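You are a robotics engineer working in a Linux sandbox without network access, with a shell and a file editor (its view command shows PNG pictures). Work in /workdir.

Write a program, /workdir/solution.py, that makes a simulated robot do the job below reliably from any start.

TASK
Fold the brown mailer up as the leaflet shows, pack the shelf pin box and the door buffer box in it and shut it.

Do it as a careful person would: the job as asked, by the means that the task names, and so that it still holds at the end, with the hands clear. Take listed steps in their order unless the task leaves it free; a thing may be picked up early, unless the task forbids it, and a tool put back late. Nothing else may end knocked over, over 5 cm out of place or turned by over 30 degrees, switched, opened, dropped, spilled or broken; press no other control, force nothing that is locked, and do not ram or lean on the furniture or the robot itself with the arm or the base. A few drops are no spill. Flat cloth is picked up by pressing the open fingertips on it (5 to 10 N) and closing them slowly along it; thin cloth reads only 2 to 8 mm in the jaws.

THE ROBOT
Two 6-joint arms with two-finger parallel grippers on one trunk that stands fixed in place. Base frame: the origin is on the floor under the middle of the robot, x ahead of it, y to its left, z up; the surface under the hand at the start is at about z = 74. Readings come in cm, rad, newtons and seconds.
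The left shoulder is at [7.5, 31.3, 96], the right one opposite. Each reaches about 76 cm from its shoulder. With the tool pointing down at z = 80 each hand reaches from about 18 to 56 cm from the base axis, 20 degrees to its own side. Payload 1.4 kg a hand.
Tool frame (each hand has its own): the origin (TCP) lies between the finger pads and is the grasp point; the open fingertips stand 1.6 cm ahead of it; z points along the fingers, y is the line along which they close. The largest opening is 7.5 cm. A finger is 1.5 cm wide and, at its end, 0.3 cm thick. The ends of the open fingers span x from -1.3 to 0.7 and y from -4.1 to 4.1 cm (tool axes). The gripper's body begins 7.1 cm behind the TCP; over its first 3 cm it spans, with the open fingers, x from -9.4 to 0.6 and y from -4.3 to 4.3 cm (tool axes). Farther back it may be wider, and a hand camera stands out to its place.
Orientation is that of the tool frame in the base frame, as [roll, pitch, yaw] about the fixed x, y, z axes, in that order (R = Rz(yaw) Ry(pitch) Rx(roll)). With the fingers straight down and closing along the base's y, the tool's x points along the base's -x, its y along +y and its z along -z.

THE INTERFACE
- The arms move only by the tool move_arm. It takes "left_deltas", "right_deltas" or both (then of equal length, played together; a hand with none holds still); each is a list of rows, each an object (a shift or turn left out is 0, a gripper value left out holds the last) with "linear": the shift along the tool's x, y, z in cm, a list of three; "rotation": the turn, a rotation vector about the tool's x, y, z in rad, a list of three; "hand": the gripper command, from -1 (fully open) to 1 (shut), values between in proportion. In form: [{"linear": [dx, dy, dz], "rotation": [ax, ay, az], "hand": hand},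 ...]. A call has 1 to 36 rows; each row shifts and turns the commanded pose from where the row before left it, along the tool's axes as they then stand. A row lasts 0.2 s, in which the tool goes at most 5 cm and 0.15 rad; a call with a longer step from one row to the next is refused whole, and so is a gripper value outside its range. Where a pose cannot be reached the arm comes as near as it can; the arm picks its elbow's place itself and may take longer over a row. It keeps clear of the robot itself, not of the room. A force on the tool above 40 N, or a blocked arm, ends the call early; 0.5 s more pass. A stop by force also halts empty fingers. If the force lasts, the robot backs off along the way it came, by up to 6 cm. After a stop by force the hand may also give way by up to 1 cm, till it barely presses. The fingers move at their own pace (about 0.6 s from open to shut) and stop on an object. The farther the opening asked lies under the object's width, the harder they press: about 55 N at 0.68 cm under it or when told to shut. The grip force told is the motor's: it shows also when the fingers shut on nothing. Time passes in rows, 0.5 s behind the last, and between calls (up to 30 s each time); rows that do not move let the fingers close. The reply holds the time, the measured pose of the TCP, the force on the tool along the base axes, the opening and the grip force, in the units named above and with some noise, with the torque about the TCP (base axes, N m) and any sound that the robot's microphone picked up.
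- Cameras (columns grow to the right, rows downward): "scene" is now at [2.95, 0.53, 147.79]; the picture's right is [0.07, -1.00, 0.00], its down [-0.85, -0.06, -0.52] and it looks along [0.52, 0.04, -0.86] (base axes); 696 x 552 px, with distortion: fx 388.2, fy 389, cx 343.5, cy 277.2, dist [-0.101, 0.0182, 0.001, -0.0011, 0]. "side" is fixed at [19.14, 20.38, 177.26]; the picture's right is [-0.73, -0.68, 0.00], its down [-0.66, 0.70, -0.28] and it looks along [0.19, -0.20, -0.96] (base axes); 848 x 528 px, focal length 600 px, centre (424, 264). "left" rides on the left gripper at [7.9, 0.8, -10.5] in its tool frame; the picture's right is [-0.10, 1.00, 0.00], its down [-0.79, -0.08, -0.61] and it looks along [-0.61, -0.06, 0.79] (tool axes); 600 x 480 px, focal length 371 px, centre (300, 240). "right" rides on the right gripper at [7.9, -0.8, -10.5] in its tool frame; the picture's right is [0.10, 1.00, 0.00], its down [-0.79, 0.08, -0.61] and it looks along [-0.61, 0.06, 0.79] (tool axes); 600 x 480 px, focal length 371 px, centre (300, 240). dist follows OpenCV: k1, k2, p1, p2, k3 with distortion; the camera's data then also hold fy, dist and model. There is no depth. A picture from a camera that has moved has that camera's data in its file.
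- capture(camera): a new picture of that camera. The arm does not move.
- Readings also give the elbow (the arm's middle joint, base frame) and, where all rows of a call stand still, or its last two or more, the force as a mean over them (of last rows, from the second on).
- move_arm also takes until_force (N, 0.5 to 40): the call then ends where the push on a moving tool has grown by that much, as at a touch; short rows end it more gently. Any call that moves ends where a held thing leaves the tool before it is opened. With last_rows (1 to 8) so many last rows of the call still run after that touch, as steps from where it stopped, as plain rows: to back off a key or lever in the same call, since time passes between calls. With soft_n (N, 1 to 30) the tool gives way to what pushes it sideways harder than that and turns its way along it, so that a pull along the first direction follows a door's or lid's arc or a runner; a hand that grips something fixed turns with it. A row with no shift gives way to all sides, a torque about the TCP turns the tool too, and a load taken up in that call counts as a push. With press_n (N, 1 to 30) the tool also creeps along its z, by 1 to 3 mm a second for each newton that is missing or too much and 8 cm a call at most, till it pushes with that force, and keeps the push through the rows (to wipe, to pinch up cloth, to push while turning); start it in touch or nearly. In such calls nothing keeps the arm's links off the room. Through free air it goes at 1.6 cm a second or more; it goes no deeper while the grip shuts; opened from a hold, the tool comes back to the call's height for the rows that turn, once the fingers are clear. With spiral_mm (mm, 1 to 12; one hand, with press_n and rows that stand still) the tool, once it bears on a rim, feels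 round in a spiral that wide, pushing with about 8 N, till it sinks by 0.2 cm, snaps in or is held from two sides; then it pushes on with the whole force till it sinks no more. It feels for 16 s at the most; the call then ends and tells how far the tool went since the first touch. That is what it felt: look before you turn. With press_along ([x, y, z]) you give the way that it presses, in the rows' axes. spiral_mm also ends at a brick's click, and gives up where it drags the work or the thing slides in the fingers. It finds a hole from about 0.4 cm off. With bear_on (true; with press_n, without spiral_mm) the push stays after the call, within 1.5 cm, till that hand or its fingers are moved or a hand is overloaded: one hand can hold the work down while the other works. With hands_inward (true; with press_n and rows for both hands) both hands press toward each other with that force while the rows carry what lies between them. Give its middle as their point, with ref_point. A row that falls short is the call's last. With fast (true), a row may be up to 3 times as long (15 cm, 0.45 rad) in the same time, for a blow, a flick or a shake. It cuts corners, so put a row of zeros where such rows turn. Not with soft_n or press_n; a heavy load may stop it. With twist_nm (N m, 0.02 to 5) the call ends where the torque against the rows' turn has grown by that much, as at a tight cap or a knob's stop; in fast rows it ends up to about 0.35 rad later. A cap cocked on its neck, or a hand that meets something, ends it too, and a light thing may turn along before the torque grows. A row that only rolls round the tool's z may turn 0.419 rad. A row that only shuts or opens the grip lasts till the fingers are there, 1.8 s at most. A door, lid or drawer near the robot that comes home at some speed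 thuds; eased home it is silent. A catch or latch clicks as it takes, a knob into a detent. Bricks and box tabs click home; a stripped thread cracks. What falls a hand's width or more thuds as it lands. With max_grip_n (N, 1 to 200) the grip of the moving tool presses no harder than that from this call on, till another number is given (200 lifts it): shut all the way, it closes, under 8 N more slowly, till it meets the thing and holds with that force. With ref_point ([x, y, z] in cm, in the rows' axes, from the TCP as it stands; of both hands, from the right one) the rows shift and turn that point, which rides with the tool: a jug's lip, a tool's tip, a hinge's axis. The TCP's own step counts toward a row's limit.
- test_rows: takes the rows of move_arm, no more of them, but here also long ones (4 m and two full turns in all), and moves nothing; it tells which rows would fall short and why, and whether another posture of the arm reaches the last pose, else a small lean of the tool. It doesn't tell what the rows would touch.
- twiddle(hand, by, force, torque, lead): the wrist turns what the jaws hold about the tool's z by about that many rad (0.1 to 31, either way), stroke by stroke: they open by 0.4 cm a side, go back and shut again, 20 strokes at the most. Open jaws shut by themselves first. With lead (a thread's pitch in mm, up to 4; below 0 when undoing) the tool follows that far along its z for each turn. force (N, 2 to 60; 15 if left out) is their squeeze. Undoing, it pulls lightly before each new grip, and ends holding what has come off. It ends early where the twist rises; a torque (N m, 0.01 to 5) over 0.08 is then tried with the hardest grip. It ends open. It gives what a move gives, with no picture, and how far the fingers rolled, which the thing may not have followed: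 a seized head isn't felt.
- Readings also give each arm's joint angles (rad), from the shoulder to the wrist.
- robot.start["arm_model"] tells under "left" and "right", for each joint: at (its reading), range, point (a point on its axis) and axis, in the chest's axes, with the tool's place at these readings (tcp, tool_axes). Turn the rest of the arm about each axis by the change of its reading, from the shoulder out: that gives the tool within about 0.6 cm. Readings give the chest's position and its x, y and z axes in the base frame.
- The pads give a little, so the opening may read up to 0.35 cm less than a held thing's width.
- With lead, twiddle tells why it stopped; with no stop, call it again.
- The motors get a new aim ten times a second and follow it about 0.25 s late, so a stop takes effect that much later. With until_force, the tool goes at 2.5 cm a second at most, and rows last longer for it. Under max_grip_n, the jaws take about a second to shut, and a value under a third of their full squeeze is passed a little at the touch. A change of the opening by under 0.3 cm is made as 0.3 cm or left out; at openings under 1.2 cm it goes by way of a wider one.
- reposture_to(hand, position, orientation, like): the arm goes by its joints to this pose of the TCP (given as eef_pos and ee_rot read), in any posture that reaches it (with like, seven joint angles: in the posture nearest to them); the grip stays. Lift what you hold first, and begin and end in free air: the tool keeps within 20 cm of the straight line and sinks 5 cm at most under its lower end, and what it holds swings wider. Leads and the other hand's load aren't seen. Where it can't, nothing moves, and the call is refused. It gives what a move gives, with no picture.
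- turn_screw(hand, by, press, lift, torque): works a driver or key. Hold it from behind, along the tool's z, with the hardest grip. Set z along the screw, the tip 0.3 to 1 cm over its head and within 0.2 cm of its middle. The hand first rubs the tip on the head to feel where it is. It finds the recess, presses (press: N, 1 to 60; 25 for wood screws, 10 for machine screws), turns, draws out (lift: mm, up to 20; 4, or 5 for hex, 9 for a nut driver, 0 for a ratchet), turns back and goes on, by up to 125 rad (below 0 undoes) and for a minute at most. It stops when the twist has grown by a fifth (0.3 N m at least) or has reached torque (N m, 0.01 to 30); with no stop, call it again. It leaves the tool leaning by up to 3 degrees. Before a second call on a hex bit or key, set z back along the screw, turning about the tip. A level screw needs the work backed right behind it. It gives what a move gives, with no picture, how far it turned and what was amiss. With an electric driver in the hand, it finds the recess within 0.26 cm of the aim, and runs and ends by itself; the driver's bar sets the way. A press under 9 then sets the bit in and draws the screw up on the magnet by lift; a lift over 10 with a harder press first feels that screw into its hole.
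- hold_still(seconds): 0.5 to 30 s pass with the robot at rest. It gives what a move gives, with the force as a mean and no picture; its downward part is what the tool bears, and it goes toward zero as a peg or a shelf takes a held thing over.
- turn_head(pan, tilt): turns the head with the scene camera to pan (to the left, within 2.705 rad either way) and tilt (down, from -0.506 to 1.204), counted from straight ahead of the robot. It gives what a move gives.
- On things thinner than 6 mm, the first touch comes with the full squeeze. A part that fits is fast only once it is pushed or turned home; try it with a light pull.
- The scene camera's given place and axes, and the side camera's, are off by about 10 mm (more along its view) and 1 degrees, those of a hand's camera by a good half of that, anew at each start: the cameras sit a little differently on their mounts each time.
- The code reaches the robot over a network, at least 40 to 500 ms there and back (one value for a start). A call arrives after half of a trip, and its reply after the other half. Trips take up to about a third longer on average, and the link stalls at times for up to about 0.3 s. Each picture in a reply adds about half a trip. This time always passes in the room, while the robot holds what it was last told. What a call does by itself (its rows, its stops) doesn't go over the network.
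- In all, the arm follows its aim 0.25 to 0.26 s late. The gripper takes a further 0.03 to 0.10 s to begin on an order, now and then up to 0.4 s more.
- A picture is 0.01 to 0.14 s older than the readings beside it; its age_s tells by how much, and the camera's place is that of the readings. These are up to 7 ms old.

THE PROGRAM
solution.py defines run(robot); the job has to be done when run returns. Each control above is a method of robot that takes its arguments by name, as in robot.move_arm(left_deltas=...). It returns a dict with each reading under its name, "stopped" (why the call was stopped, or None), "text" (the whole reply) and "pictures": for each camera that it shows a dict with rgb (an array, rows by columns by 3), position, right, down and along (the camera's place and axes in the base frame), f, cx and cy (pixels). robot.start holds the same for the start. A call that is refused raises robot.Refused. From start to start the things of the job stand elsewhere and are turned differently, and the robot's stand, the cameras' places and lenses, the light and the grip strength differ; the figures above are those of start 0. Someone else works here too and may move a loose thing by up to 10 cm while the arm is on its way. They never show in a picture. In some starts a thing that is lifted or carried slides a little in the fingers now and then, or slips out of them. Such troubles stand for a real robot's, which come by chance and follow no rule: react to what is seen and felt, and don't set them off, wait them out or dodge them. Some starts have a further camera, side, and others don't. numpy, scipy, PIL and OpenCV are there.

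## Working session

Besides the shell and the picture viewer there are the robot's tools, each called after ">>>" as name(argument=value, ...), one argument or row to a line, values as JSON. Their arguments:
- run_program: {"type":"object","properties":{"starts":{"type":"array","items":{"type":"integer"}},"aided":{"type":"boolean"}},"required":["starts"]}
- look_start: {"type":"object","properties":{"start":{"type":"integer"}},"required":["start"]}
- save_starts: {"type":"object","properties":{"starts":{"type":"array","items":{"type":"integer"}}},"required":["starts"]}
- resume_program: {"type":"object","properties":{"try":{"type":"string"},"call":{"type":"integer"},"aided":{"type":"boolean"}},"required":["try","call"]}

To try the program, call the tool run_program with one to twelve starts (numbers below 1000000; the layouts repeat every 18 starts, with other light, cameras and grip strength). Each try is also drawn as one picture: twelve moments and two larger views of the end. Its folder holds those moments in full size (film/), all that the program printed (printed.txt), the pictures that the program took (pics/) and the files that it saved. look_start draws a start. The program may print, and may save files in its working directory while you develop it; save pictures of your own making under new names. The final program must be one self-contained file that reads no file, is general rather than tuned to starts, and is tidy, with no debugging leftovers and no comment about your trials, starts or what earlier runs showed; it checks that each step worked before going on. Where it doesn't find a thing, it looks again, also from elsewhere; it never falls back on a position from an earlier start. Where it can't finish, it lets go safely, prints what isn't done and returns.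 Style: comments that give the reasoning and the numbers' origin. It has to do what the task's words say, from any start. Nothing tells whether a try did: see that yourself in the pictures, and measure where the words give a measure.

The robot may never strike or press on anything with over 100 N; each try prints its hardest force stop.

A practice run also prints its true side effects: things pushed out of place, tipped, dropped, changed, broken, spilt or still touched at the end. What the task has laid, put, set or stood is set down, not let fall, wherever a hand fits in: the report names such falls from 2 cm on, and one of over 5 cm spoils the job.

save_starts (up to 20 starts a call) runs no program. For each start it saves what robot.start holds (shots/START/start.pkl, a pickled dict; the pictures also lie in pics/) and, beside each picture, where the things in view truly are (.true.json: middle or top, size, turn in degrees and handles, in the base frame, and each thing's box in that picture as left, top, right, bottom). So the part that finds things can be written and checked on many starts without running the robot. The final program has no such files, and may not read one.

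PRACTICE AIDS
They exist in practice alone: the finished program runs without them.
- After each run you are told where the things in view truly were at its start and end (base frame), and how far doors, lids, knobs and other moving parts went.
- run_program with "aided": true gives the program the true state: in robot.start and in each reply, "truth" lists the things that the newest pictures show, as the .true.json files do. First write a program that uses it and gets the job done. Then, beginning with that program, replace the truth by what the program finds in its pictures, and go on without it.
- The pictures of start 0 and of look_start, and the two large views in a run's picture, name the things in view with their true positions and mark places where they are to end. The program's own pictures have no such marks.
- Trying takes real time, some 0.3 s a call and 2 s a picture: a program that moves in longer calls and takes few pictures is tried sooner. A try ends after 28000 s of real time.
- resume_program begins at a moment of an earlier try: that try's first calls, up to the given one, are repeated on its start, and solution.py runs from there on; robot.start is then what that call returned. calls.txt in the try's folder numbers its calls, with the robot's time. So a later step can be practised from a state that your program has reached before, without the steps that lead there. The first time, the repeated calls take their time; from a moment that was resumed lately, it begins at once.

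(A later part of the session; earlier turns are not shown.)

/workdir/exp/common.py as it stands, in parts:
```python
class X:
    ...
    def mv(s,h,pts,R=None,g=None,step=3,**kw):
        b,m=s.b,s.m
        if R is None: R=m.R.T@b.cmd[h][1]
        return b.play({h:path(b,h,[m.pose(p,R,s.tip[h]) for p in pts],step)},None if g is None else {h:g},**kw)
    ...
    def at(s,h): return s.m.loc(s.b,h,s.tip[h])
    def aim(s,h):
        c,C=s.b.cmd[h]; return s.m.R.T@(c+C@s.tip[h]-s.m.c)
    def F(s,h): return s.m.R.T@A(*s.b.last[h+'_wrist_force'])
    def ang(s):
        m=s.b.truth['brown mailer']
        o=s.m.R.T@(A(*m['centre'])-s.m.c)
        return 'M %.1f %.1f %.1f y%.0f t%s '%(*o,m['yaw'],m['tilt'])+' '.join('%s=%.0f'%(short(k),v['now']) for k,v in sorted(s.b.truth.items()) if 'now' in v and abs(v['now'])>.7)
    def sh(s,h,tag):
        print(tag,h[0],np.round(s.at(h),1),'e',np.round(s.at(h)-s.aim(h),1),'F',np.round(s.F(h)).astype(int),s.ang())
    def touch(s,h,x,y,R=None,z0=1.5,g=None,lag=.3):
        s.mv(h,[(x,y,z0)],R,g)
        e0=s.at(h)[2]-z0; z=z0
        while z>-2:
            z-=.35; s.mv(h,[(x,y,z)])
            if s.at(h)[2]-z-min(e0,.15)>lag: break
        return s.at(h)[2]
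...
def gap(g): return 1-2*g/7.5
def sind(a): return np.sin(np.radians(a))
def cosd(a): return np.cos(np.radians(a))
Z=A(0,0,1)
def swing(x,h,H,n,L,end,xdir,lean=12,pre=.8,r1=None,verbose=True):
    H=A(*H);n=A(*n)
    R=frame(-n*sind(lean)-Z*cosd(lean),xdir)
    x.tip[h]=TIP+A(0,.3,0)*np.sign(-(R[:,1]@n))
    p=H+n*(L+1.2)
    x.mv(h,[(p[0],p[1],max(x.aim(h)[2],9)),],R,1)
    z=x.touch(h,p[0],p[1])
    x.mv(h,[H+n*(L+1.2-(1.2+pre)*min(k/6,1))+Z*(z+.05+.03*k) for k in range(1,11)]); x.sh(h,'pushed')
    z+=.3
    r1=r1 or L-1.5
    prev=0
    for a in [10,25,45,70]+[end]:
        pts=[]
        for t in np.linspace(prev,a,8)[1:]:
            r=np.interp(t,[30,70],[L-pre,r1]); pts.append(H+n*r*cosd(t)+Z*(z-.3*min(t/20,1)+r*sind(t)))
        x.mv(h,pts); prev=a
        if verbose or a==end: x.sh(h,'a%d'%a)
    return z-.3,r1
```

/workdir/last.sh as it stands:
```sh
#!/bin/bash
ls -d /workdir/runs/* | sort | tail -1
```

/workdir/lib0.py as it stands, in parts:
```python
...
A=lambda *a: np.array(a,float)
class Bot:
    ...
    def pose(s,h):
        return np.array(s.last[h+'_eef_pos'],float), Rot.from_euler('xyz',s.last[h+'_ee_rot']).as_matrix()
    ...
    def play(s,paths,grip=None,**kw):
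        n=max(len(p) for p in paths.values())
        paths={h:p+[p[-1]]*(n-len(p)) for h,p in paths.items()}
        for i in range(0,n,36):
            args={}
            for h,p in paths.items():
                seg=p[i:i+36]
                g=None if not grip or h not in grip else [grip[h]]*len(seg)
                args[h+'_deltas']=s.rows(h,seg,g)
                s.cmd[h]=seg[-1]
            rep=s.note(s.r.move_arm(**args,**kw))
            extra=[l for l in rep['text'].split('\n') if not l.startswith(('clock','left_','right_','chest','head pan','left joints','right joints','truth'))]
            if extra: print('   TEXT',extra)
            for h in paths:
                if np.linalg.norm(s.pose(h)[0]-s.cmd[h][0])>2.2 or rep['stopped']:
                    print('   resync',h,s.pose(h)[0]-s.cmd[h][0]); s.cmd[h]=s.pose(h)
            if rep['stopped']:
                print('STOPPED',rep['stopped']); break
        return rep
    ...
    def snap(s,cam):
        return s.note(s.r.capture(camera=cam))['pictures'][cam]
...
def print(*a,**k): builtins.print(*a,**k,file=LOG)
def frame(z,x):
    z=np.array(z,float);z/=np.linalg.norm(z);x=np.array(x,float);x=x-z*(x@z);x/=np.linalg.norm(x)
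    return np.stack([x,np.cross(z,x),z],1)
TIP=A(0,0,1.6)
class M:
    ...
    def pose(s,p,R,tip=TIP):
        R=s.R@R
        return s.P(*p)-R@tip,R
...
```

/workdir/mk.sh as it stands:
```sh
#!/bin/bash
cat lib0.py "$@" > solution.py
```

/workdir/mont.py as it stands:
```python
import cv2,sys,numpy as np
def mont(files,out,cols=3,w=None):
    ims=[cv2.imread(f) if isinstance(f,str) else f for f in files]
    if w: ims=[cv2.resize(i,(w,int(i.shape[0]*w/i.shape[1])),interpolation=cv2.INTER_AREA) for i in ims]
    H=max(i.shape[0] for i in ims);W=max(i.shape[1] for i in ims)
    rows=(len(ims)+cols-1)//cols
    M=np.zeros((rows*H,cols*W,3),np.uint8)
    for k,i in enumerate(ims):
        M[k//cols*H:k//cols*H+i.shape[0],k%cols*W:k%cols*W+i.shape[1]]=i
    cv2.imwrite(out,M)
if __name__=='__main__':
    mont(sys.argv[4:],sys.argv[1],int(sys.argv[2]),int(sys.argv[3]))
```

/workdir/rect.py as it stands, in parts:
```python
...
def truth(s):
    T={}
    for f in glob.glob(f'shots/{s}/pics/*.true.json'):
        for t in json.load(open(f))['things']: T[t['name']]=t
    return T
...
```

>>> run_program(
  starts=[11],
  aided=true,
)

```text
start 11: the program ran to its end; ended at 112 s after 69 calls; force stops 0; side effects: spares is still touched; picture: runs/007_start11/film.png
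truly, at the start (base frame, cm): brown mailer middle [33.2, -1.3, 74.1], turned -87.0 degrees; shelf pin box middle [29.4, 31.2, 74.9], turned 13.0 degrees; brown mailer inside top [33.6, -1.2, 74.3], turned -87.0 degrees; door buffer box middle [28.2, -37.7, 74.9], turned 40.0 degrees; brown mailer left outer wall middle [32.4, 12.7, 74.1], turned to 0.0 degrees (shut 90.0, open 0.0); brown mailer right wall top middle [34.3, -18.7, 74.1], turned to 0.0 degrees (shut 90.0, open 0.0); brown mailer left wall top middle [32.2, 16.2, 74.1], turned to 0.0 degrees (shut 90.0, open 0.0); brown mailer right inner wall middle [34.5, -22.1, 74.1], turned to 0.0 degrees (shut 90.0, open 0.0); brown mailer right outer wall middle [34.1, -15.2, 74.1], turned to 0.0 degrees (shut 90.0, open 0.0); brown mailer left inner wall middle [32.0, 19.6, 74.1], turned to 0.0 degrees (shut 90.0, open 0.0); brown mailer left front ear middle [22.8, 11.6, 74.1], turned to -0.0 degrees (shut 90.0, open 0.0); brown mailer right back ear middle [43.7, -14.1, 74.1], turned to 0.0 degrees (shut 90.0, open 0.0); brown mailer left back ear middle [42.1, 12.8, 74.1], turned to 0.0 degrees (shut 90.0, open 0.0); brown mailer right front ear middle [24.4, -15.3, 74.1], turned to -0.0 degrees (shut 90.0, open 0.0); brown mailer front wall middle [23.5, -1.8, 74.1], turned to 0.0 degrees (shut 90.0, open 0.0); brown mailer back wall middle [43.0, -0.7, 74.1], turned to -0.0 degrees (shut 90.0, open 0.0)
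truly, at the end (base frame, cm): brown mailer middle [35.6, -1.6, 74.1], turned -87.0 degrees; shelf pin box middle [29.4, 31.2, 74.9], turned 13.0 degrees; brown mailer inside top [36.0, -1.6, 74.3], turned -87.0 degrees; door buffer box middle [28.2, -37.7, 74.9], turned 40.0 degrees; brown mailer back wall middle [45.4, -1.1, 74.1], turned to 0.0 degrees (shut 90.0, open 0.0); brown mailer left back ear middle [44.6, 12.3, 74.2], turned to 0.0 degrees (shut 90.0, open 0.0); brown mailer left outer wall middle [34.9, 12.4, 74.2], turned to 0.0 degrees (shut 90.0, open 0.0); brown mailer right inner wall middle [36.6, -22.5, 74.2], turned to -0.0 degrees (shut 90.0, open 0.0); brown mailer right wall top middle [36.4, -19.1, 74.2], turned to -0.0 degrees (shut 90.0, open 0.0); brown mailer left wall top middle [34.8, 15.9, 74.2], turned to -0.0 degrees (shut 90.0, open 0.0); brown mailer right outer wall middle [36.2, -15.6, 74.2], turned to 0.0 degrees (shut 90.0, open 0.0); brown mailer front wall middle [25.8, -2.0, 74.2], turned to 0.0 degrees (shut 90.0, open 0.0); brown mailer lid middle [55.0, -0.7, 74.1], turned to -0.0 degrees (shut 90.0, open 0.0); brown mailer left inner wall middle [34.6, 19.3, 74.2], turned to -0.0 degrees (shut 90.0, open 0.0); brown mailer left front ear middle [25.3, 11.4, 74.2], turned to -0.0 degrees (shut 90.0, open 0.0); brown mailer left lid wing middle [54.6, 11.4, 74.2], turned to 0.0 degrees (shut 90.0, open 0.0)
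truly, parts that move: brown mailer left outer wall turns from 90 (shut) to 0 (open) degrees: 0 at the start, 0 to 0 on the way, 0 at the end; brown mailer right wall top turns from 90 (shut) to 0 (open) degrees: 0 at the start, 0 to 0 on the way, -0 at the end; brown mailer left wall top turns from 90 (shut) to 0 (open) degrees: 0 at the start, 0 to 0 on the way, -0 at the end; brown mailer right inner wall turns from 90 (shut) to 0 (open) degrees: 0 at the start, 0 to 0 on the way, -0 at the end; brown mailer right outer wall turns from 90 (shut) to 0 (open) degrees: 0 at the start, 0 to 0.1 on the way, 0 at the end; brown mailer left inner wall turns from 90 (shut) to 0 (open) degrees: 0 at the start, 0 to 0 on the way, -0 at the end; brown mailer left front ear turns from 90 (shut) to 0 (open) degrees: -0 at the start, -0 to -0 on the way, -0 at the end; brown mailer right back ear turns from 90 (shut) to 0 (open) degrees: 0 at the start, 0 to 0 on the way, 0 at the end
```

```bash
cd /workdir; d=$(./last.sh); cat $d/log.txt | cut -c1-300; python3 mont.py v/a.png 3 560 $(ls $d/pics/*.png | grep -v '/000' | tail -6)
```

```text
hold l [-5.1  4.   0.3] e [-0.1 -0.   0.3] F [-3 -3 14] M 0.0 0.0 0.1 y-87 t0 
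drag l [-4.9  6.9  0.4] e [ 0.1 -2.1  0.4] F [-3 -8 13] M 0.3 2.2 0.2 y-87 t0 
hold l [-5.   4.6  0.3] e [ 0.2 -0.1  0.8] F [-1 -1 17] M 0.0 0.1 0.1 y-87 t0 
pushed r [16.3  9.8 -0.1] e [ 0.5 -0.  -0.1] F [ 3 -3  0] M 0.1 0.1 0.1 y-87 t0 
a10 r [15.9  9.7  0.5] e [ 0.2 -0.1 -0.3] F [ 0  1 -2] M 0.1 0.1 0.1 y-87 t0 
a25 r [15.4  9.7  1.7] e [ 0.1 -0.1 -0.3] F [-1  2 -2] M 0.1 0.1 0.1 y-87 t0 
a45 r [14.3  9.8  2.9] e [ 0.2 -0.  -0.3] F [ 0  0 -3] M 0.1 0.1 0.1 y-87 t0 
a70 r [12.2  9.8  3.9] e [ 0.1 -0.  -0.1] F [ 1 -3 -1] M 0.1 0.1 0.1 y-87 t0 
a90 r [10.6  9.8  4.4] e [0.1 0.  0.1] F [ 2 -3  1] M 0.1 0.1 0.1 y-87 t0 
  back r [13.9  9.7  5.8] e [-0.1 -0.1 -0.2] F [-1  5 -2] M 0.1 0.1 0.1 y-87 t0 
   TEXT ["right hand out of reach, approached as far as the arm can: row 3 (row 3: the arm would meet the robot's body; short by 2.7 cm and 0.0 rad)"]
   resync right [-0.13  0.11  3.15]
   TEXT ["right hand out of reach, approached as far as the arm can: row 1 (row 1: the arm would meet the robot's body; short by 1.8 cm and 0.0 rad)"]
   resync right [-0.14  0.11  3.5 ]
pushed r [  5.1 -12.2   4.8] e [ 0.1 -0.  -0.2] F [ 0 -1 -1] M 0.1 0.1 0.1 y-87 t0 
a10 r [  5.1 -12.1   5.5] e [ 0.1 -0.1 -0.2] F [-3  1 -2] M 0.1 0.1 0.1 y-87 t0 
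a25 r [  5.2 -11.7   6.7] e [ 0.2 -0.1 -0.2] F [-1 -1 -1] M 0.1 0.1 0.1 y-87 t0 
a45 r [  5.1 -10.4   8.2] e [ 0.1 -0.1 -0.1] F [ 1 -2 -1] M 0.1 0.1 0.1 y-87 t0 
a70 r [ 5.2 -8.3  9.1] e [ 0.2  0.  -0.1] F [ 2 -3  1] M 0.1 0.1 0.1 y-87 t0 
a90 r [ 5.2 -6.7  9.4] e [ 0.2 -0.  -0.1] F [ 2 -3 -1] M 0.1 0.1 0.1 y-87 t0 
to 90 r [ 5.2 -6.7  9.4] e [ 0.2 -0.  -0.1] F [ 1 -3 -1] M 0.1 0.1 0.1 y-87 t0 
  back r [ 5.2 -9.4  8.8] e [ 0.2  0.  -0.2] F [-3  2 -2] M 0.1 0.1 0.1 y-87 t0 
   TEXT ['right hand out of reach, approached as far as the arm can: row 4 (row 4: the arm would meet the other arm; short by 0.5 cm and 0.0 rad)']
to 105 r [ 5.1 -6.7  9.2] e [ 0.1 -1.3 -0.1] F [ 3 -2  0] M 0.1 0.1 0.1 y-87 t0 
  back r [  5.2 -10.8   8.7] e [ 0.2 -1.4 -0.3] F [-2  2  0] M 0.1 0.1 0.1 y-87 t0 
   TEXT ['right hand out of reach, approached as far as the arm can: row 5 (row 5: the arm would meet the other arm; short by 0.5 cm and 0.0 rad)']
   resync right [-2.46 -0.27 -0.14]
to 120 r [ 5.2 -6.7  8.7] e [0. 0. 0.] F [ 2 -2 -1] M 0.1 0.2 0.1 y-87 t0 
  back r [ 5.  -9.5  8.9] e [-0.  -0.1 -0.1] F [-3  2 -1] M 0.1 0.2 0.1 y-87 t0 
20 s r [ 5.  -9.5  8.9] e [-0.  -0.1 -0.1] F [-3  2 -1] M 0.1 0.2 0.1 y-87 t0 
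pushed r [23.9 -0.2 -0.1] e [ 0.9 -0.2 -0.2] F [3 0 2] M 0.1 0.2 0.1 y-87 t0 
a10 r [23.1 -0.1  1.7] e [ 0.3 -0.1 -0.3] F [ 1  1 -3] M 0.1 0.2 0.1 y-87 t0 
a25 r [22.1 -0.1  4.5] e [ 0.2 -0.1 -0.4] F [ 1  1 -3] M 0.1 0.2 0.1 y-87 t0 
a45 r [19.3 -0.1  7.7] e [ 0.2 -0.1 -0.3] F [ 0  0 -2] M 0.1 0.2 0.1 y-87 t0 
a70 r [14.7 -0.1  9.7] e [ 0.1 -0.1 -0.3] F [ 1  0 -3] M 0.1 0.2 0.1 y-87 t0 
a80 r [12.8 -0.  10.4] e [ 0.1 -0.  -0.1] F [ 1 -3  0] M 0.1 0.2 0.1 y-87 t0 
  back r [20.1  0.1 10.8] e [ 0.1  0.1 -0.2] F [ 0  4 -1] M 0.1 0.2 0.1 y-87 t0 
```

```bash
cd /workdir; cat > exp/e6.py <<'E'
def run(robot):
    x=X(robot); b=x.b
    x.mv('right',[(25,0,20)]); x.mv('left',[(-25,0,20)]); b.snap('scene');b.snap('side')
    RL=frame([.6,.1,-1],[-1,0,0])
    x.mv('left',[(-5,1,10)],RL,1); z=x.touch('left',-5,1); x.mv('left',[(-5,1,z-.8)]); x.sh('left','hold')
    h='right';H=A(10.8,0,0);n=A(1,0,0);L=13.1
    tot=lambda: sum(b.truth['right '+k]['now']*l for k,l in (('outer wall',13),('wall top',6.8),('inner wall',6.1)))/57.3
    for g,lean,pre in ((0,10,2.2),(0,25,2.2),(4,10,2.2),(4,25,2.2),(4,40,2.2),(4,40,1.2),(4,55,1.2),(4,25,1.2),(0,25,1.2)):
        R=frame(-n*sind(lean)-Z*cosd(lean),(0,-1,0))
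        x.tip[h]=A(0,-g/2-.3,1.6)
        p=H+n*(L+1.0)
        x.mv(h,[(p[0],p[1],5)],R,gap(g))
        z=x.touch(h,p[0],p[1])
        x.mv(h,[H+n*(L+1-(1+pre)*k/6)+Z*(z+.02*k) for k in range(1,7)])
        s='g%d lean%d pre%.1f z%.2f: '%(g,lean,pre,z)
        for dz in (.1,.3,.6,1,1.5,2):
            x.mv(h,[H+n*(L-pre)+Z*(z+dz)],step=.12)
            s+=' [%.1f %.2f F%.0f,%.0f h%.1f]'%(x.at(h)[0],x.at(h)[2]-z,x.F(h)[0],x.F(h)[2],tot())
        p=x.at(h); x.mv(h,[p+n*1.5],step=.7)
        print(s,x.ang())
        x.mv(h,[H+n*(L+1)+Z*5,H+n*(L-.8)+Z*5,H+n*(L-.8)+Z*(z+.1),H+n*(L-.8)+Z*5],frame(-n*.3-Z,(0,-1,0)))
E
./mk.sh exp/common.py exp/e6.py
```

```text
(no output)
```

>>> run_program(
  starts=[11],
  aided=true,
)

```text
start 11: the program ran to its end; ended at 209 s after 170 calls; force stops 1, the hardest at 40 N; side effects: spares is still touched; picture: runs/008_start11/film.png
truly, at the start (base frame, cm): brown mailer middle [33.2, -1.3, 74.1], turned -87.0 degrees; shelf pin box middle [29.4, 31.2, 74.9], turned 13.0 degrees; brown mailer inside top [33.6, -1.2, 74.3], turned -87.0 degrees; door buffer box middle [28.2, -37.7, 74.9], turned 40.0 degrees; brown mailer left outer wall middle [32.4, 12.7, 74.1], turned to 0.0 degrees (shut 90.0, open 0.0); brown mailer right wall top middle [34.3, -18.7, 74.1], turned to 0.0 degrees (shut 90.0, open 0.0); brown mailer left wall top middle [32.2, 16.2, 74.1], turned to 0.0 degrees (shut 90.0, open 0.0); brown mailer right inner wall middle [34.5, -22.1, 74.1], turned to 0.0 degrees (shut 90.0, open 0.0); brown mailer right outer wall middle [34.1, -15.2, 74.1], turned to 0.0 degrees (shut 90.0, open 0.0); brown mailer left inner wall middle [32.0, 19.6, 74.1], turned to 0.0 degrees (shut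 90.0, open 0.0); brown mailer left front ear middle [22.8, 11.6, 74.1], turned to -0.0 degrees (shut 90.0, open 0.0); brown mailer right back ear middle [43.7, -14.1, 74.1], turned to 0.0 degrees (shut 90.0, open 0.0); brown mailer left back ear middle [42.1, 12.8, 74.1], turned to 0.0 degrees (shut 90.0, open 0.0); brown mailer right front ear middle [24.4, -15.3, 74.1], turned to -0.0 degrees (shut 90.0, open 0.0); brown mailer front wall middle [23.5, -1.8, 74.1], turned to 0.0 degrees (shut 90.0, open 0.0); brown mailer back wall middle [43.0, -0.7, 74.1], turned to -0.0 degrees (shut 90.0, open 0.0)
truly, at the end (base frame, cm): brown mailer middle [33.6, -0.1, 74.1], turned -89.0 degrees; shelf pin box middle [29.4, 31.2, 74.9], turned 13.0 degrees; brown mailer inside top [34.0, -0.1, 74.3], turned -89.0 degrees; door buffer box middle [28.2, -37.7, 74.9], turned 40.0 degrees; brown mailer right inner wall middle [34.1, -21.0, 74.2], turned to 0.1 degrees (shut 90.0, open 0.0); brown mailer left outer wall middle [33.2, 13.9, 74.2], turned to 0.0 degrees (shut 90.0, open 0.0); brown mailer right wall top middle [34.0, -17.6, 74.2], turned to -0.0 degrees (shut 90.0, open 0.0); brown mailer back wall middle [43.4, 0.2, 74.2], turned to 0.0 degrees (shut 90.0, open 0.0); brown mailer front wall middle [23.8, -0.3, 74.2], turned to 0.1 degrees (shut 90.0, open 0.0); brown mailer left back ear middle [42.9, 13.6, 74.2], turned to 0.0 degrees (shut 90.0, open 0.0); brown mailer right outer wall middle [33.9, -14.1, 74.2], turned to 0.0 degrees (shut 90.0, open 0.0); brown mailer left wall top middle [33.2, 17.4, 74.2], turned to 0.0 degrees (shut 90.0, open 0.0); brown mailer left front ear middle [23.6, 13.2, 74.2], turned to -0.0 degrees (shut 90.0, open 0.0);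 brown mailer right back ear middle [43.6, -13.3, 74.2], turned to 0.0 degrees (shut 90.0, open 0.0); brown mailer left inner wall middle [33.1, 20.8, 74.2], turned to -0.0 degrees (shut 90.0, open 0.0); brown mailer right front ear middle [24.2, -13.8, 74.2], turned to 0.0 degrees (shut 90.0, open 0.0)
truly, parts that move: brown mailer left outer wall turns from 90 (shut) to 0 (open) degrees: 0 at the start, 0 to 0 on the way, 0 at the end; brown mailer right wall top turns from 90 (shut) to 0 (open) degrees: 0 at the start, -0.1 to 6.6 on the way, -0 at the end; brown mailer left wall top turns from 90 (shut) to 0 (open) degrees: 0 at the start, 0 to 0 on the way, 0 at the end; brown mailer right inner wall turns from 90 (shut) to 0 (open) degrees: 0 at the start, 0 to 7.3 on the way, 0.1 at the end; brown mailer right outer wall turns from 90 (shut) to 0 (open) degrees: 0 at the start, 0 to 0.6 on the way, 0 at the end; brown mailer left inner wall turns from 90 (shut) to 0 (open) degrees: 0 at the start, 0 to 0 on the way, -0 at the end; brown mailer left front ear turns from 90 (shut) to 0 (open) degrees: -0 at the start, -0 to -0 on the way, -0 at the end; brown mailer right back ear turns from 90 (shut) to 0 (open) degrees: 0 at the start, 0 to 0 on the way, 0 at the end
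```

```bash
cd /workdir; d=$(./last.sh); cat $d/log.txt | cut -c1-300
```

```text
hold l [-5.1  0.9  0.2] e [-0.1 -0.1  0.6] F [-10  -5  31] M 0.0 0.1 0.1 y-87 t0 
   resync right [ 0.12 -2.64  0.06]
g0 lean10 pre2.2 z-0.43:  [23.9 0.34 F18,9 h0.0] [23.9 0.39 F18,3 h0.0] [23.9 0.52 F19,-1 h0.1] [23.9 1.03 F15,-2 h0.6] [23.8 1.49 F14,-0 h1.1] [23.8 1.96 F13,0 h1.6] M 0.0 0.1 0.1 y-87 t0 riw=6 rwt=6
   resync right [-0.23  2.27 -0.18]
   resync right [-0.02 -2.24 -0.11]
   TEXT ['stops so far: 1, the hardest at 40 N', 'stopped in row 8 (right hand): the force on the tool passed its limit at 40 N (the readings are from after the stop); the commanded pose is now the measured one']
   resync right [ 0.15 -2.39  0.19]
STOPPED stopped in row 8 (right hand): the force on the tool passed its limit at 40 N (the readings are from after the stop); the commanded pose is now the measured one
   TEXT ['stops so far: 1, the hardest at 40 N']
   TEXT ['stops so far: 1, the hardest at 40 N']
   TEXT ['stops so far: 1, the hardest at 40 N']
   TEXT ['stops so far: 1, the hardest at 40 N']
   TEXT ['stops so far: 1, the hardest at 40 N']
   TEXT ['stops so far: 1, the hardest at 40 N']
g0 lean25 pre2.2 z-0.78:  [24.1 0.28 F3,10 h0.0] [23.7 0.19 F19,28 h0.0] [23.8 0.28 F16,22 h0.0] [23.8 0.40 F14,15 h0.0] [23.7 0.57 F13,6 h0.0] [21.7 1.40 F1,-2 h0.0] M -0.2 0.1 0.1 y-87 t0 
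   TEXT ['stops so far: 1, the hardest at 40 N']
   TEXT ['stops so far: 1, the hardest at 40 N']
   TEXT ['stops so far: 1, the hardest at 40 N']
   TEXT ['stops so far: 1, the hardest at 40 N']
   TEXT ['stops so far: 1, the hardest at 40 N']
   TEXT ['stops so far: 1, the hardest at 40 N']
   TEXT ['stops so far: 1, the hardest at 40 N']
   TEXT ['stops so far: 1, the hardest at 40 N']
   TEXT ['stops so far: 1, the hardest at 40 N']
   TEXT ['stops so far: 1, the hardest at 40 N']
   resync right [ 0.11 -2.21 -0.22]
   TEXT ['stops so far: 1, the hardest at 40 N']
   TEXT ['stops so far: 1, the hardest at 40 N']
   TEXT ['stops so far: 1, the hardest at 40 N']
   TEXT ['stops so far: 1, the hardest at 40 N']
   TEXT ['stops so far: 1, the hardest at 40 N']
   TEXT ['stops so far: 1, the hardest at 40 N']
   TEXT ['stops so far: 1, the hardest at 40 N']
g4 lean10 pre2.2 z-0.36:  [22.2 0.25 F14,6 h-0.0] [22.2 0.35 F14,2 h0.0] [22.2 0.42 F12,-2 h0.1] [22.2 0.83 F12,-3 h0.5] [22.2 1.33 F9,-1 h1.0] [22.1 1.81 F8,-0 h1.5] M -1.5 0.4 0.1 y-89 t0 riw=5 rwt=5
   TEXT ['stops so far: 1, the hardest at 40 N']
   TEXT ['stops so far: 1, the hardest at 40 N']
   TEXT ['stops so far: 1, the hardest at 40 N']
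   resync right [-0.33  2.2  -0.22]
   TEXT ['stops so far: 1, the hardest at 40 N']
   TEXT ['stops so far: 1, the hardest at 40 N']
   TEXT ['stops so far: 1, the hardest at 40 N']
   TEXT ['stops so far: 1, the hardest at 40 N']
   TEXT ['stops so far: 1, the hardest at 40 N']
   TEXT ['stops so far: 1, the hardest at 40 N']
   TEXT ['stops so far: 1, the hardest at 40 N']
   TEXT ['stops so far: 1, the hardest at 40 N']
   TEXT ['stops so far: 1, the hardest at 40 N']
g4 lean25 pre2.2 z1.14:  [21.8 -0.14 F1,-2 h0.1] [21.8 0.12 F-0,-0 h0.1] [21.7 0.35 F0,-2 h0.1] [21.8 0.82 F2,-3 h0.1] [21.7 1.30 F-0,-3 h0.1] [21.8 1.80 F-1,-2 h0.1] M -1.4 0.4 0.1 y-89 t0 
   TEXT ['stops so far: 1, the hardest at 40 N']
   TEXT ['stops so far: 1, the hardest at 40 N']
   TEXT ['stops so far: 1, the hardest at 40 N']
   TEXT ['stops so far: 1, the hardest at 40 N']
   TEXT ['stops so far: 1, the hardest at 40 N']
   TEXT ['stops so far: 1, the hardest at 40 N']
   TEXT ['stops so far: 1, the hardest at 40 N']
   TEXT ['stops so far: 1, the hardest at 40 N']
   TEXT ['stops so far: 1, the hardest at 40 N']
   TEXT ['stops so far: 1, the hardest at 40 N']
   TEXT ['stops so far: 1, the hardest at 40 N']
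   TEXT ['stops so far: 1, the hardest at 40 N']
   TEXT ['stops so far: 1, the hardest at 40 N']
   TEXT ['stops so far: 1, the hardest at 40 N']
   TEXT ['stops so far: 1, the hardest at 40 N']
   TEXT ['stops so far: 1, the hardest at 40 N']
   TEXT ['stops so far: 1, the hardest at 40 N']
   TEXT ['stops so far: 1, the hardest at 40 N']
   TEXT ['stops so far: 1, the hardest at 40 N']
g4 lean40 pre2.2 z-0.81:  [23.1 0.05 F17,16 h0.1] [22.6 0.11 F8,8 h0.1] [22.7 0.19 F7,3 h0.1] [22.7 0.35 F5,-2 h0.1] [21.9 1.24 F1,-2 h0.0] [21.9 1.76 F1,-2 h0.0] M -1.4 0.4 0.1 y-89 t0 
   TEXT ['stops so far: 1, the hardest at 40 N']
   TEXT ['stops so far: 1, the hardest at 40 N']
   TEXT ['stops so far: 1, the hardest at 40 N']
   TEXT ['stops so far: 1, the hardest at 40 N']
   TEXT ['stops so far: 1, the hardest at 40 N']
   TEXT ['stops so far: 1, the hardest at 40 N']
   TEXT ['stops so far: 1, the hardest at 40 N']
   TEXT ['stops so far: 1, the hardest at 40 N']
   TEXT ['stops so far: 1, the hardest at 40 N']
   TEXT ['stops so far: 1, the hardest at 40 N']
   TEXT ['stops so far: 1, the hardest at 40 N']
   TEXT ['stops so far: 1, the hardest at 40 N']
   TEXT ['stops so far: 1, the hardest at 40 N']
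   TEXT ['stops so far: 1, the hardest at 40 N']
   TEXT ['stops so far: 1, the hardest at 40 N']
   TEXT ['stops so far: 1, the hardest at 40 N']
   TEXT ['stops so far: 1, the hardest at 40 N']
   TEXT ['stops so far: 1, the hardest at 40 N']
   TEXT ['stops so far: 1, the hardest at 40 N']
g4 lean40 pre1.2 z-0.86:  [23.9 0.12 F16,13 h0.0] [23.0 0.24 F1,2 h0.0] [23.0 0.36 F0,-2 h0.0] [22.9 0.73 F2,-2 h0.0] [22.9 1.24 F1,-2 h0.0] [23.0 1.74 F-0,-2 h0.0] M -1.3 0.4 0.1 y-89 t0 
   TEXT ['stops so far: 1, the hardest at 40 N']
   TEXT ['stops so far: 1, the hardest at 40 N']
   TEXT ['stops so far: 1, the hardest at 40 N']
   TEXT ['stops so far: 1, the hardest at 40 N']
   TEXT ['stops so far: 1, the hardest at 40 N']
   TEXT ['stops so far: 1, the hardest at 40 N']
   TEXT ['stops so far: 1, the hardest at 40 N']
   TEXT ['stops so far: 1, the hardest at 40 N']
   TEXT ['stops so far: 1, the hardest at 40 N']
   TEXT ['stops so far: 1, the hardest at 40 N']
   TEXT ['stops so far: 1, the hardest at 40 N']
   TEXT ['stops so far: 1, the hardest at 40 N']
   TEXT ['stops so far: 1, the hardest at 40 N']
   TEXT ['stops so far: 1, the hardest at 40 N']
   TEXT ['stops so far: 1, the hardest at 40 N']
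   TEXT ['stops so far: 1, the hardest at 40 N']
   TEXT ['stops so far: 1, the hardest at 40 N']
   TEXT ['stops so far: 1, the hardest at 40 N']
   TEXT ['stops so far: 1, the hardest at 40 N']
g4 lean55 pre1.2 z-0.98:  [23.1 0.07 F5,1 h0.0] [22.9 0.10 F3,-1 h0.0] [23.0 0.28 F2,-3 h0.0] [23.0 0.70 F1,-3 h0.0] [22.9 1.22 F1,-3 h0.0] [23.0 1.66 F2,-2 h0.0] M -1.3 0.5 0.1 y-89 t0 
   TEXT ['stops so far: 1, the hardest at 40 N']
   TEXT ['stops so far: 1, the hardest at 40 N']
   TEXT ['stops so far: 1, the hardest at 40 N']
   TEXT ['stops so far: 1, the hardest at 40 N']
   TEXT ['stops so far: 1, the hardest at 40 N']
   TEXT ['stops so far: 1, the hardest at 40 N']
   TEXT ['stops so far: 1, the hardest at 40 N']
   TEXT ['stops so far: 1, the hardest at 40 N']
   TEXT ['stops so far: 1, the hardest at 40 N']
   TEXT ['stops so far: 1, the hardest at 40 N']
   TEXT ['stops so far: 1, the hardest at 40 N']
   TEXT ['stops so far: 1, the hardest at 40 N']
   TEXT ['stops so far: 1, the hardest at 40 N']
   TEXT ['stops so far: 1, the hardest at 40 N']
   TEXT ['stops so far: 1, the hardest at 40 N']
   TEXT ['stops so far: 1, the hardest at 40 N']
   TEXT ['stops so far: 1, the hardest at 40 N']
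   TEXT ['stops so far: 1, the hardest at 40 N']
g4 lean25 pre1.2 z-0.62:  [24.8 0.11 F11,19 h0.0] [24.8 0.16 F11,14 h0.0] [23.3 0.44 F2,1 h0.0] [23.1 0.70 F0,-3 h0.0] [23.1 1.23 F0,-2 h0.0] [23.1 1.74 F0,-1 h0.0] M -1.3 0.5 0.1 y-89 t0 
   TEXT ['stops so far: 1, the hardest at 40 N']
   TEXT ['stops so far: 1, the hardest at 40 N']
   TEXT ['stops so far: 1, the hardest at 40 N']
   TEXT ['stops so far: 1, the hardest at 40 N']
   TEXT ['stops so far: 1, the hardest at 40 N']
   TEXT ['stops so far: 1, the hardest at 40 N']
   TEXT ['stops so far: 1, the hardest at 40 N']
   TEXT ['stops so far: 1, the hardest at 40 N']
   TEXT ['stops so far: 1, the hardest at 40 N']
   TEXT ['stops so far: 1, the hardest at 40 N']
   TEXT ['stops so far: 1, the hardest at 40 N']
   TEXT ['stops so far: 1, the hardest at 40 N']
   TEXT ['stops so far: 1, the hardest at 40 N']
   TEXT ['stops so far: 1, the hardest at 40 N']
   TEXT ['stops so far: 1, the hardest at 40 N']
   TEXT ['stops so far: 1, the hardest at 40 N']
   TEXT ['stops so far: 1, the hardest at 40 N']
   TEXT ['stops so far: 1, the hardest at 40 N']
g0 lean25 pre1.2 z-0.69:  [24.7 0.02 F17,19 h0.0] [24.8 0.07 F15,17 h0.0] [23.3 0.43 F1,2 h0.0] [23.1 0.54 F1,-2 h0.0] [23.2 1.10 F1,-2 h0.0] [23.1 1.56 F1,-2 h0.0] M -1.2 0.5 0.1 y-89 t0 
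   TEXT ['stops so far: 1, the hardest at 40 N']
```

```bash
cd /workdir; python3 - <<'E'
s=open('lib0.py').read()
s=s.replace("'right joints','truth'))]","'right joints','truth','stops so far'))]")
s=s.replace("if np.linalg.norm(s.pose(h)[0]-s.cmd[h][0])>2.2 or rep['stopped']:","if h+' hand out of reach' in rep['text'] or rep['stopped']:")
s=s.replace("print('STOPPED',rep['stopped']); break","break")
open('lib0.py','w').write(s)
s=open('exp/common.py').read()
s=s[:s.index('def swing')]+'''
def swing(x,h,H,n,L,end,xdir,lean=8,pre=2.2,r1=None,verbose=True,g=0):
    H=A(*H);n=A(*n)
    R=frame(-n*sind(lean)-Z*cosd(lean),xdir)
    x.tip[h]=TIP+(A(0,.3,0) if g==0 else A(0,-g/2,0))*np.sign(-(R[:,1]@n))
    p=H+n*(L+1.0)
    x.mv(h,[(p[0],p[1],max(x.aim(h)[2],9)),],R,gap(g))
    z=x.touch(h,p[0],p[1])
    x.mv(h,[H+n*(L+1-(1+pre)*k/6)+Z*(z+.02*k) for k in range(1,7)]+[H+n*(L-pre)+Z*(z+.1*k) for k in range(2,7)])
    if verbose: x.sh(h,'pushed')
    r1=r1 or L-1.5
    prev=5
    for a in [15,35,60]+[end]:
        pts=[]
        for t in np.linspace(prev,a,8)[1:]:
            r=np.interp(t,[15,60],[L-pre,r1]); pts.append(H+n*r*cosd(t)+Z*(z+r*sind(t)))
        x.mv(h,pts); prev=a
        if verbose or a==end: x.sh(h,'a%d'%a)
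    return z,r1
'''
open('exp/common.py','w').write(s)
E
cat > exp/e5.py <<'E'
def run(robot):
    x=X(robot); b=x.b
    x.mv('right',[(25,0,20)]); x.mv('left',[(-25,0,20)]); b.snap('scene');b.snap('side')
    RL=frame([.6,.1,-1],[-1,0,0])
    x.mv('left',[(-7,5,10)],RL,1); z=x.touch('left',-7,5); x.mv('left',[(-7,5,z-.7)]); x.sh('left','hold')
    z,r=swing(x,'right',(10.5,9.8,0),(1,0,0),6.1,70,(0,-1,0))
    for a in (90,110,130):
        x.mv('right',[(10.5+r*cosd(a),9.8,z+r*sind(a))],step=1); x.sh('right','to %d'%a)
        x.mv('right',[(14.5,9.8,5)],step=1); x.sh('right','  back')
    robot.hold_still(seconds=20); x.mv('right',[(16,9.8,10)]); x.sh('right','20 s');b.snap('side')
    x.mv('left',[(-7,5,2),(-7,-1,2)]); z=x.touch('left',-7,-1); x.mv('left',[(-7,-1,z-.7)]);
    z,r=swing(x,'right',(10.8,-1,0),(1,0,0),13.1,80,(0,-1,0),r1=11)
    b.snap('side')
    x.mv('right',[(20,0,11)]); x.sh('right','  back');b.snap('side')
    b.snap('scene')
    x.mv('right',[(20,0,16),(20,15,16)])
    x.mv('left',[(-7,-1,2),(-7,18,2)]); z=x.touch('left',-7,18); x.mv('left',[(-7,18,z-.7)]);
    z,r=swing(x,'right',(9.65,21,0),(1,0,0),5.4,70,(0,-1,0))
    b.snap('side'); b.snap('right')
    for a in (90,110,130):
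        x.mv('right',[(9.65+r*cosd(a),21,z+r*sind(a))],step=1); x.sh('right','to %d'%a)
        x.mv('right',[(14,21,5)],step=1); x.sh('right','  back')
    x.mv('right',[(20,10,16)]);b.snap('scene')
E
./mk.sh exp/common.py exp/e5.py
```

```text
(no output)
```

>>> run_program(
  starts=[11],
  aided=true,
)

```text
start 11: the program ran to its end; ended at 128 s after 92 calls; force stops 0; side effects: spares lid is still touched; picture: runs/009_start11/film.png
truly, at the start (base frame, cm): brown mailer middle [33.2, -1.3, 74.1], turned -87.0 degrees; shelf pin box middle [29.4, 31.2, 74.9], turned 13.0 degrees; brown mailer inside top [33.6, -1.2, 74.3], turned -87.0 degrees; door buffer box middle [28.2, -37.7, 74.9], turned 40.0 degrees; brown mailer left outer wall middle [32.4, 12.7, 74.1], turned to 0.0 degrees (shut 90.0, open 0.0); brown mailer right wall top middle [34.3, -18.7, 74.1], turned to 0.0 degrees (shut 90.0, open 0.0); brown mailer left wall top middle [32.2, 16.2, 74.1], turned to 0.0 degrees (shut 90.0, open 0.0); brown mailer right inner wall middle [34.5, -22.1, 74.1], turned to 0.0 degrees (shut 90.0, open 0.0); brown mailer right outer wall middle [34.1, -15.2, 74.1], turned to 0.0 degrees (shut 90.0, open 0.0); brown mailer left inner wall middle [32.0, 19.6, 74.1], turned to 0.0 degrees (shut 90.0, open 0.0); brown mailer left front ear middle [22.8, 11.6, 74.1], turned to -0.0 degrees (shut 90.0, open 0.0); brown mailer right back ear middle [43.7, -14.1, 74.1], turned to 0.0 degrees (shut 90.0, open 0.0); brown mailer left back ear middle [42.1, 12.8, 74.1], turned to 0.0 degrees (shut 90.0, open 0.0); brown mailer right front ear middle [24.4, -15.3, 74.1], turned to -0.0 degrees (shut 90.0, open 0.0); brown mailer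 front wall middle [23.5, -1.8, 74.1], turned to 0.0 degrees (shut 90.0, open 0.0); brown mailer back wall middle [43.0, -0.7, 74.1], turned to -0.0 degrees (shut 90.0, open 0.0)
truly, at the end (base frame, cm): brown mailer middle [33.4, -1.3, 74.2], turned -87.0 degrees; shelf pin box middle [29.4, 31.2, 74.9], turned 13.0 degrees; brown mailer inside top [33.8, -1.3, 74.3], turned -87.0 degrees; door buffer box middle [28.2, -37.7, 74.9], turned 40.0 degrees; brown mailer left lid wing middle [52.4, 11.8, 74.2], turned to 0.0 degrees (shut 90.0, open 0.0); brown mailer lid middle [52.8, -0.3, 74.1], turned to 0.0 degrees (shut 90.0, open 0.0); brown mailer left back ear middle [42.4, 12.7, 74.2], turned to 0.0 degrees (shut 90.0, open 0.0); brown mailer back wall middle [43.2, -0.8, 74.1], turned to -0.0 degrees (shut 90.0, open 0.0); brown mailer tuck flap middle [62.1, 0.2, 74.1], turned to 0.0 degrees (shut 90.0, open 0.0); brown mailer right back ear middle [43.7, -14.0, 75.2], turned to 21.5 degrees (shut 90.0, open 0.0); brown mailer left outer wall middle [32.7, 12.7, 74.2], turned to 0.0 degrees (shut 90.0, open 0.0); brown mailer right inner wall middle [34.5, -22.2, 74.2], turned to -0.3 degrees (shut 90.0, open 0.0); brown mailer right lid wing middle [53.6, -12.2, 74.7], turned to 14.4 degrees (shut 90.0, open 0.0); brown mailer right wall top middle [34.3, -18.8, 74.2], turned to -0.4 degrees (shut 90.0, open 0.0); brown mailer left wall top middle [32.5, 16.2, 74.2], turned to -0.0 degrees (shut 90.0, open 0.0); brown mailer right outer wall middle [34.1, -15.3, 74.2], turned to 0.7 degrees (shut 90.0, open 0.0)
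truly, parts that move: brown mailer left outer wall turns from 90 (shut) to 0 (open) degrees: 0 at the start, 0 to 0 on the way, 0 at the end; brown mailer right wall top turns from 90 (shut) to 0 (open) degrees: 0 at the start, -0.4 to 8 on the way, -0.4 at the end; brown mailer left wall top turns from 90 (shut) to 0 (open) degrees: 0 at the start, 0 to 0 on the way, -0 at the end; brown mailer right inner wall turns from 90 (shut) to 0 (open) degrees: 0 at the start, -0.3 to 7.8 on the way, -0.3 at the end; brown mailer right outer wall turns from 90 (shut) to 0 (open) degrees: 0 at the start, 0 to 1.5 on the way, 0.7 at the end; brown mailer left inner wall turns from 90 (shut) to 0 (open) degrees: 0 at the start, 0 to 0 on the way, -0 at the end; brown mailer left front ear turns from 90 (shut) to 0 (open) degrees: -0 at the start, -0 to -0 on the way, 0 at the end; brown mailer right back ear turns from 90 (shut) to 0 (open) degrees: 0 at the start, 0 to 50.1 on the way, 21.5 at the end
```

```bash
cd /workdir; d=$(./last.sh); cat $d/log.txt | cut -c1-200; python3 mont.py v/a.png 3 560 $(ls $d/pics/*.png | grep -v '/000' | tail -6)
```

```text
hold l [-7.   4.8  0.3] e [-0.  -0.2  0.7] F [-9 -7 28] M 0.0 0.0 0.1 y-87 t0 
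pushed r [16.   9.7  0. ] e [ 1.6 -0.1 -0.3] F [ 5 -3  0] M 0.0 0.0 0.1 y-87 t0 rbe=1
a15 r [16.   9.7  0.2] e [ 1.7 -0.1 -0.5] F [ 6  0 -2] M 0.0 0.0 0.1 y-87 t0 rbe=2
a35 r [15.7  9.7  1.8] e [ 1.7 -0.1 -0.4] F [ 6  1 -1] M 0.0 0.1 0.1 y-87 t0 rbe=17
a60 r [14.8  9.7  3.4] e [ 2.  -0.1 -0.4] F [7 2 1] M 0.0 0.1 0.1 y-87 t0 rbe=33
a70 r [14.3  9.7  3.9] e [ 2.3 -0.1 -0.2] F [9 2 4] M 0.0 0.1 0.1 y-87 t0 rbe=40
to 90 r [13.5  9.6  4.6] e [ 3.  -0.2  0.2] F [10  2  9] M 0.0 0.1 0.1 y-87 t0 rbe=50
  back r [14.5  9.7  4.8] e [ 0.  -0.1 -0.2] F [-1  4 -2] M 0.0 0.1 0.1 y-87 t0 rbe=22
to 110 r [9.  9.8 4.1] e [ 0.1  0.  -0. ] F [ 1 -5  1] M 0.0 0.1 0.1 y-87 t0 rbe=22
  back r [14.6  9.7  4.9] e [ 0.1 -0.1 -0.1] F [-2  7 -1] M 0.0 0.1 0.1 y-87 t0 rbe=22
to 130 r [7.7 9.8 3.3] e [ 0.1 -0.  -0. ] F [ 2 -2  0] M 0.0 0.1 0.1 y-87 t0 rbe=22
  back r [14.6  9.8  4.8] e [ 0.1  0.  -0.2] F [-1  2 -2] M 0.0 0.1 0.1 y-87 t0 rbe=22
20 s r [16.1  9.7  9.7] e [ 0.1 -0.1 -0.3] F [-1  3 -2] M 0.1 0.1 0.1 y-87 t0 rbe=22
pushed r [23.8 -1.  -0.1] e [ 2.1 -0.  -0.3] F [7 4 1] M 0.1 0.2 0.1 y-87 t0 rbe=22
a15 r [23.5 -1.   2. ] e [ 2.1  0.  -0.4] F [7 2 0] M 0.1 0.2 0.1 y-87 t0 rbe=22 riw=8 row=2 rwt=8
a35 r [19.9 -1.1  5.8] e [ 0.2 -0.1 -0.2] F [ 0  2 -1] M 0.1 0.2 0.1 y-87 t0 rbe=22
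a60 r [16.4 -1.1  8.9] e [ 0.1 -0.1 -0.3] F [ 0  0 -2] M 0.1 0.2 0.1 y-87 t0 rbe=22
a80 r [12.7 -1.  10.4] e [ 0.  -0.  -0.1] F [ 1 -2 -1] M 0.1 0.2 0.1 y-87 t0 rbe=22
  back r [20.  -0.1 10.9] e [ 0.  -0.1 -0.1] F [ 0  2 -1] M 0.1 0.2 0.1 y-87 t0 rbe=22
   TEXT ['right hand out of reach, approached as far as the arm can: row 1 (row 1: joint 4 at its end (1 is at the shoulder); short by 1.0 cm and 0.0 rad)']
   resync right [-3.31 -3.32 -0.14]
pushed r [14.3 18.6  0.1] e [ 1.5 -2.4 -0.4] F [4 4 1] M 0.2 0.2 0.2 y-87 t0 rbe=22
a15 r [14.3 18.6  0.2] e [ 1.6 -2.4 -0.5] F [ 5 -5 -1] M 0.2 0.2 0.2 y-87 t0 rbe=22 rlw=1
a35 r [14.4 18.8  1.4] e [ 1.9 -2.2 -0.4] F [ 7 -9  0] M 0.2 0.2 0.2 y-87 t0 rbe=22 rlw=14
a60 r [14.2 19.1  3. ] e [ 2.6 -1.9 -0.2] F [10 -4  3] M 0.2 0.2 0.2 y-87 t0 rbe=22 rlw=32
a70 r [14.  19.1  3.1] e [ 3.  -1.9 -0.4] F [11 -3  4] M 0.1 0.2 0.2 y-87 t0 rbe=22 rlw=34
to 90 r [12.7 19.   3.3] e [ 3.  -2.  -0.4] F [8 2 3] M 0.0 0.2 0.2 y-87 t0 rbe=22 rlw=36
  back r [14.1 18.7  4.6] e [ 0.1 -2.3 -0.4] F [-2  7 -1] M 0.0 0.2 0.2 y-87 t0 rbe=22 rlw=14
   TEXT ["right hand out of reach, approached as far as the arm can: row 5 (row 5: the arm can't take that pose from this posture; short by 1.0 cm and 0.0 rad)"]
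   resync right [-2.04 -2.32  0.35]
to 110 r [10.5 18.8  3.8] e [0. 0. 0.] F [0 0 1] M 0.0 0.2 0.2 y-87 t0 rbe=22 rlw=14
   TEXT ["right hand out of reach, approached as far as the arm can: row 2 (row 2: the arm can't take that pose from this posture; short by 0.9 cm and 0.0 rad)"]
   resync right [-2.25  2.79 -1.02]
  back r [11.1 18.9  4. ] e [0. 0. 0.] F [0 0 1] M 0.0 0.2 0.2 y-87 t0 rbe=22 rlw=14
   TEXT ["right hand out of reach, approached as far as the arm can: row 1 (row 1: the arm can't take that pose from this posture; short by 0.8 cm and 0.0 rad)"]
   resync right [-1.98 -4.    1.03]
to 130 r [11.  18.8  3.8] e [0. 0. 0.] F [0 1 0] M 0.0 0.2 0.2 y-87 t0 rbe=22 rlw=14
   TEXT ["right hand out of reach, approached as far as the arm can: row 1 (row 1: the arm can't take that pose from this posture; short by 0.6 cm and 0.0 rad)"]
   resync right [-2.22  2.63 -1.  ]
  back r [11.3 18.9  4. ] e [0. 0. 0.] F [0 0 0] M 0.0 0.2 0.2 y-87 t0 rbe=22 rlw=14
```

```bash
cd /workdir; cat >> exp/common.py <<'E'
def prelift(x,h,H,n,L,xdir,lean=8,pre=2.2,top=2.2,g=0):
    H=A(*H);n=A(*n)
    R=frame(-n*sind(lean)-Z*cosd(lean),xdir)
    x.tip[h]=TIP+(A(0,.3,0) if g==0 else A(0,-g/2,0))*np.sign(-(R[:,1]@n))
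    p=H+n*(L+1.0)
    x.mv(h,[(p[0],p[1],max(x.aim(h)[2],7)),],R,gap(g))
    z=x.touch(h,p[0],p[1])
    x.mv(h,[H+n*(L+1-(1+pre)*k/6)+Z*(z+.02*k) for k in range(1,7)]+[H+n*(L-pre)+Z*(z+k) for k in list(np.arange(.2,1,.1))+list(np.arange(1,top+.5,.25))])
    x.sh(h,'lifted')
    x.mv(h,[H+n*(L+.8)+Z*(z+top+.2)],step=.6); x.sh(h,'let go')
    return z
E
cat > exp/e7.py <<'E'
def run(robot):
    x=X(robot); b=x.b
    x.mv('right',[(25,0,20)]); x.mv('left',[(-25,0,20)]); b.snap('scene');b.snap('side')
    RL=frame([.6,.1,-1],[-1,0,0]); h='right'
    x.mv('left',[(-8,-2,10)],RL,1); z=x.touch('left',-8,-2); x.mv('left',[(-8,-2,z-.6)]); x.sh('left','hold')
    z=prelift(x,h,(10.5,-9.6,0),(1,0,0),6.1,(0,-1,0)) if 0 else prelift(x,h,(10.5,9.6,0),(1,0,0),6.1,(0,-1,0))
    R=frame((-sind(30),0,-cosd(30)),(0,-1,0))
    x.mv(h,[(17.3,9.6,z+.3)],R); r=4.6
    def arc(H,y,r,a0,a1): x.mv(h,[(H+r*cosd(a),y,z+.2+r*sind(a)) for a in np.linspace(a0,a1,10)])
    x.mv(h,[(10.5+r,9.6,z+.3)],step=.4); x.sh(h,'under')
    a0=5
    for a in (30,50,70,90,110,130,150):
        arc(10.5,9.6,r,a0,a); x.sh(h,'to %d'%a)
        a0=max(5,a-80)
        arc(10.5,9.6,r,a,a0); x.sh(h,'   back')
    robot.hold_still(seconds=20); x.mv('right',[(18,9.8,3),(18,9.8,12)]); x.sh('right','20 s');b.snap('side')
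    z=prelift(x,h,(10.8,-1,0),(1,0,0),13.1,(0,-1,0))
    x.mv(h,[(24.8,-1,z+.3)],R); r=10.5
    x.mv(h,[(10.8+r,-1,z+.3)],step=.4); x.sh(h,'under')
    a0=5
    for a in (30,60,90):
        arc(10.8,-1,r,a0,a); x.sh(h,'to %d'%a)
        if a==90: b.snap('side')
        a0=max(5,a-80)
        arc(10.8,-1,r,a,a0); x.sh(h,'   back')
    b.snap('side')
E
./mk.sh exp/common.py exp/e7.py
```

```text
(no output)
```

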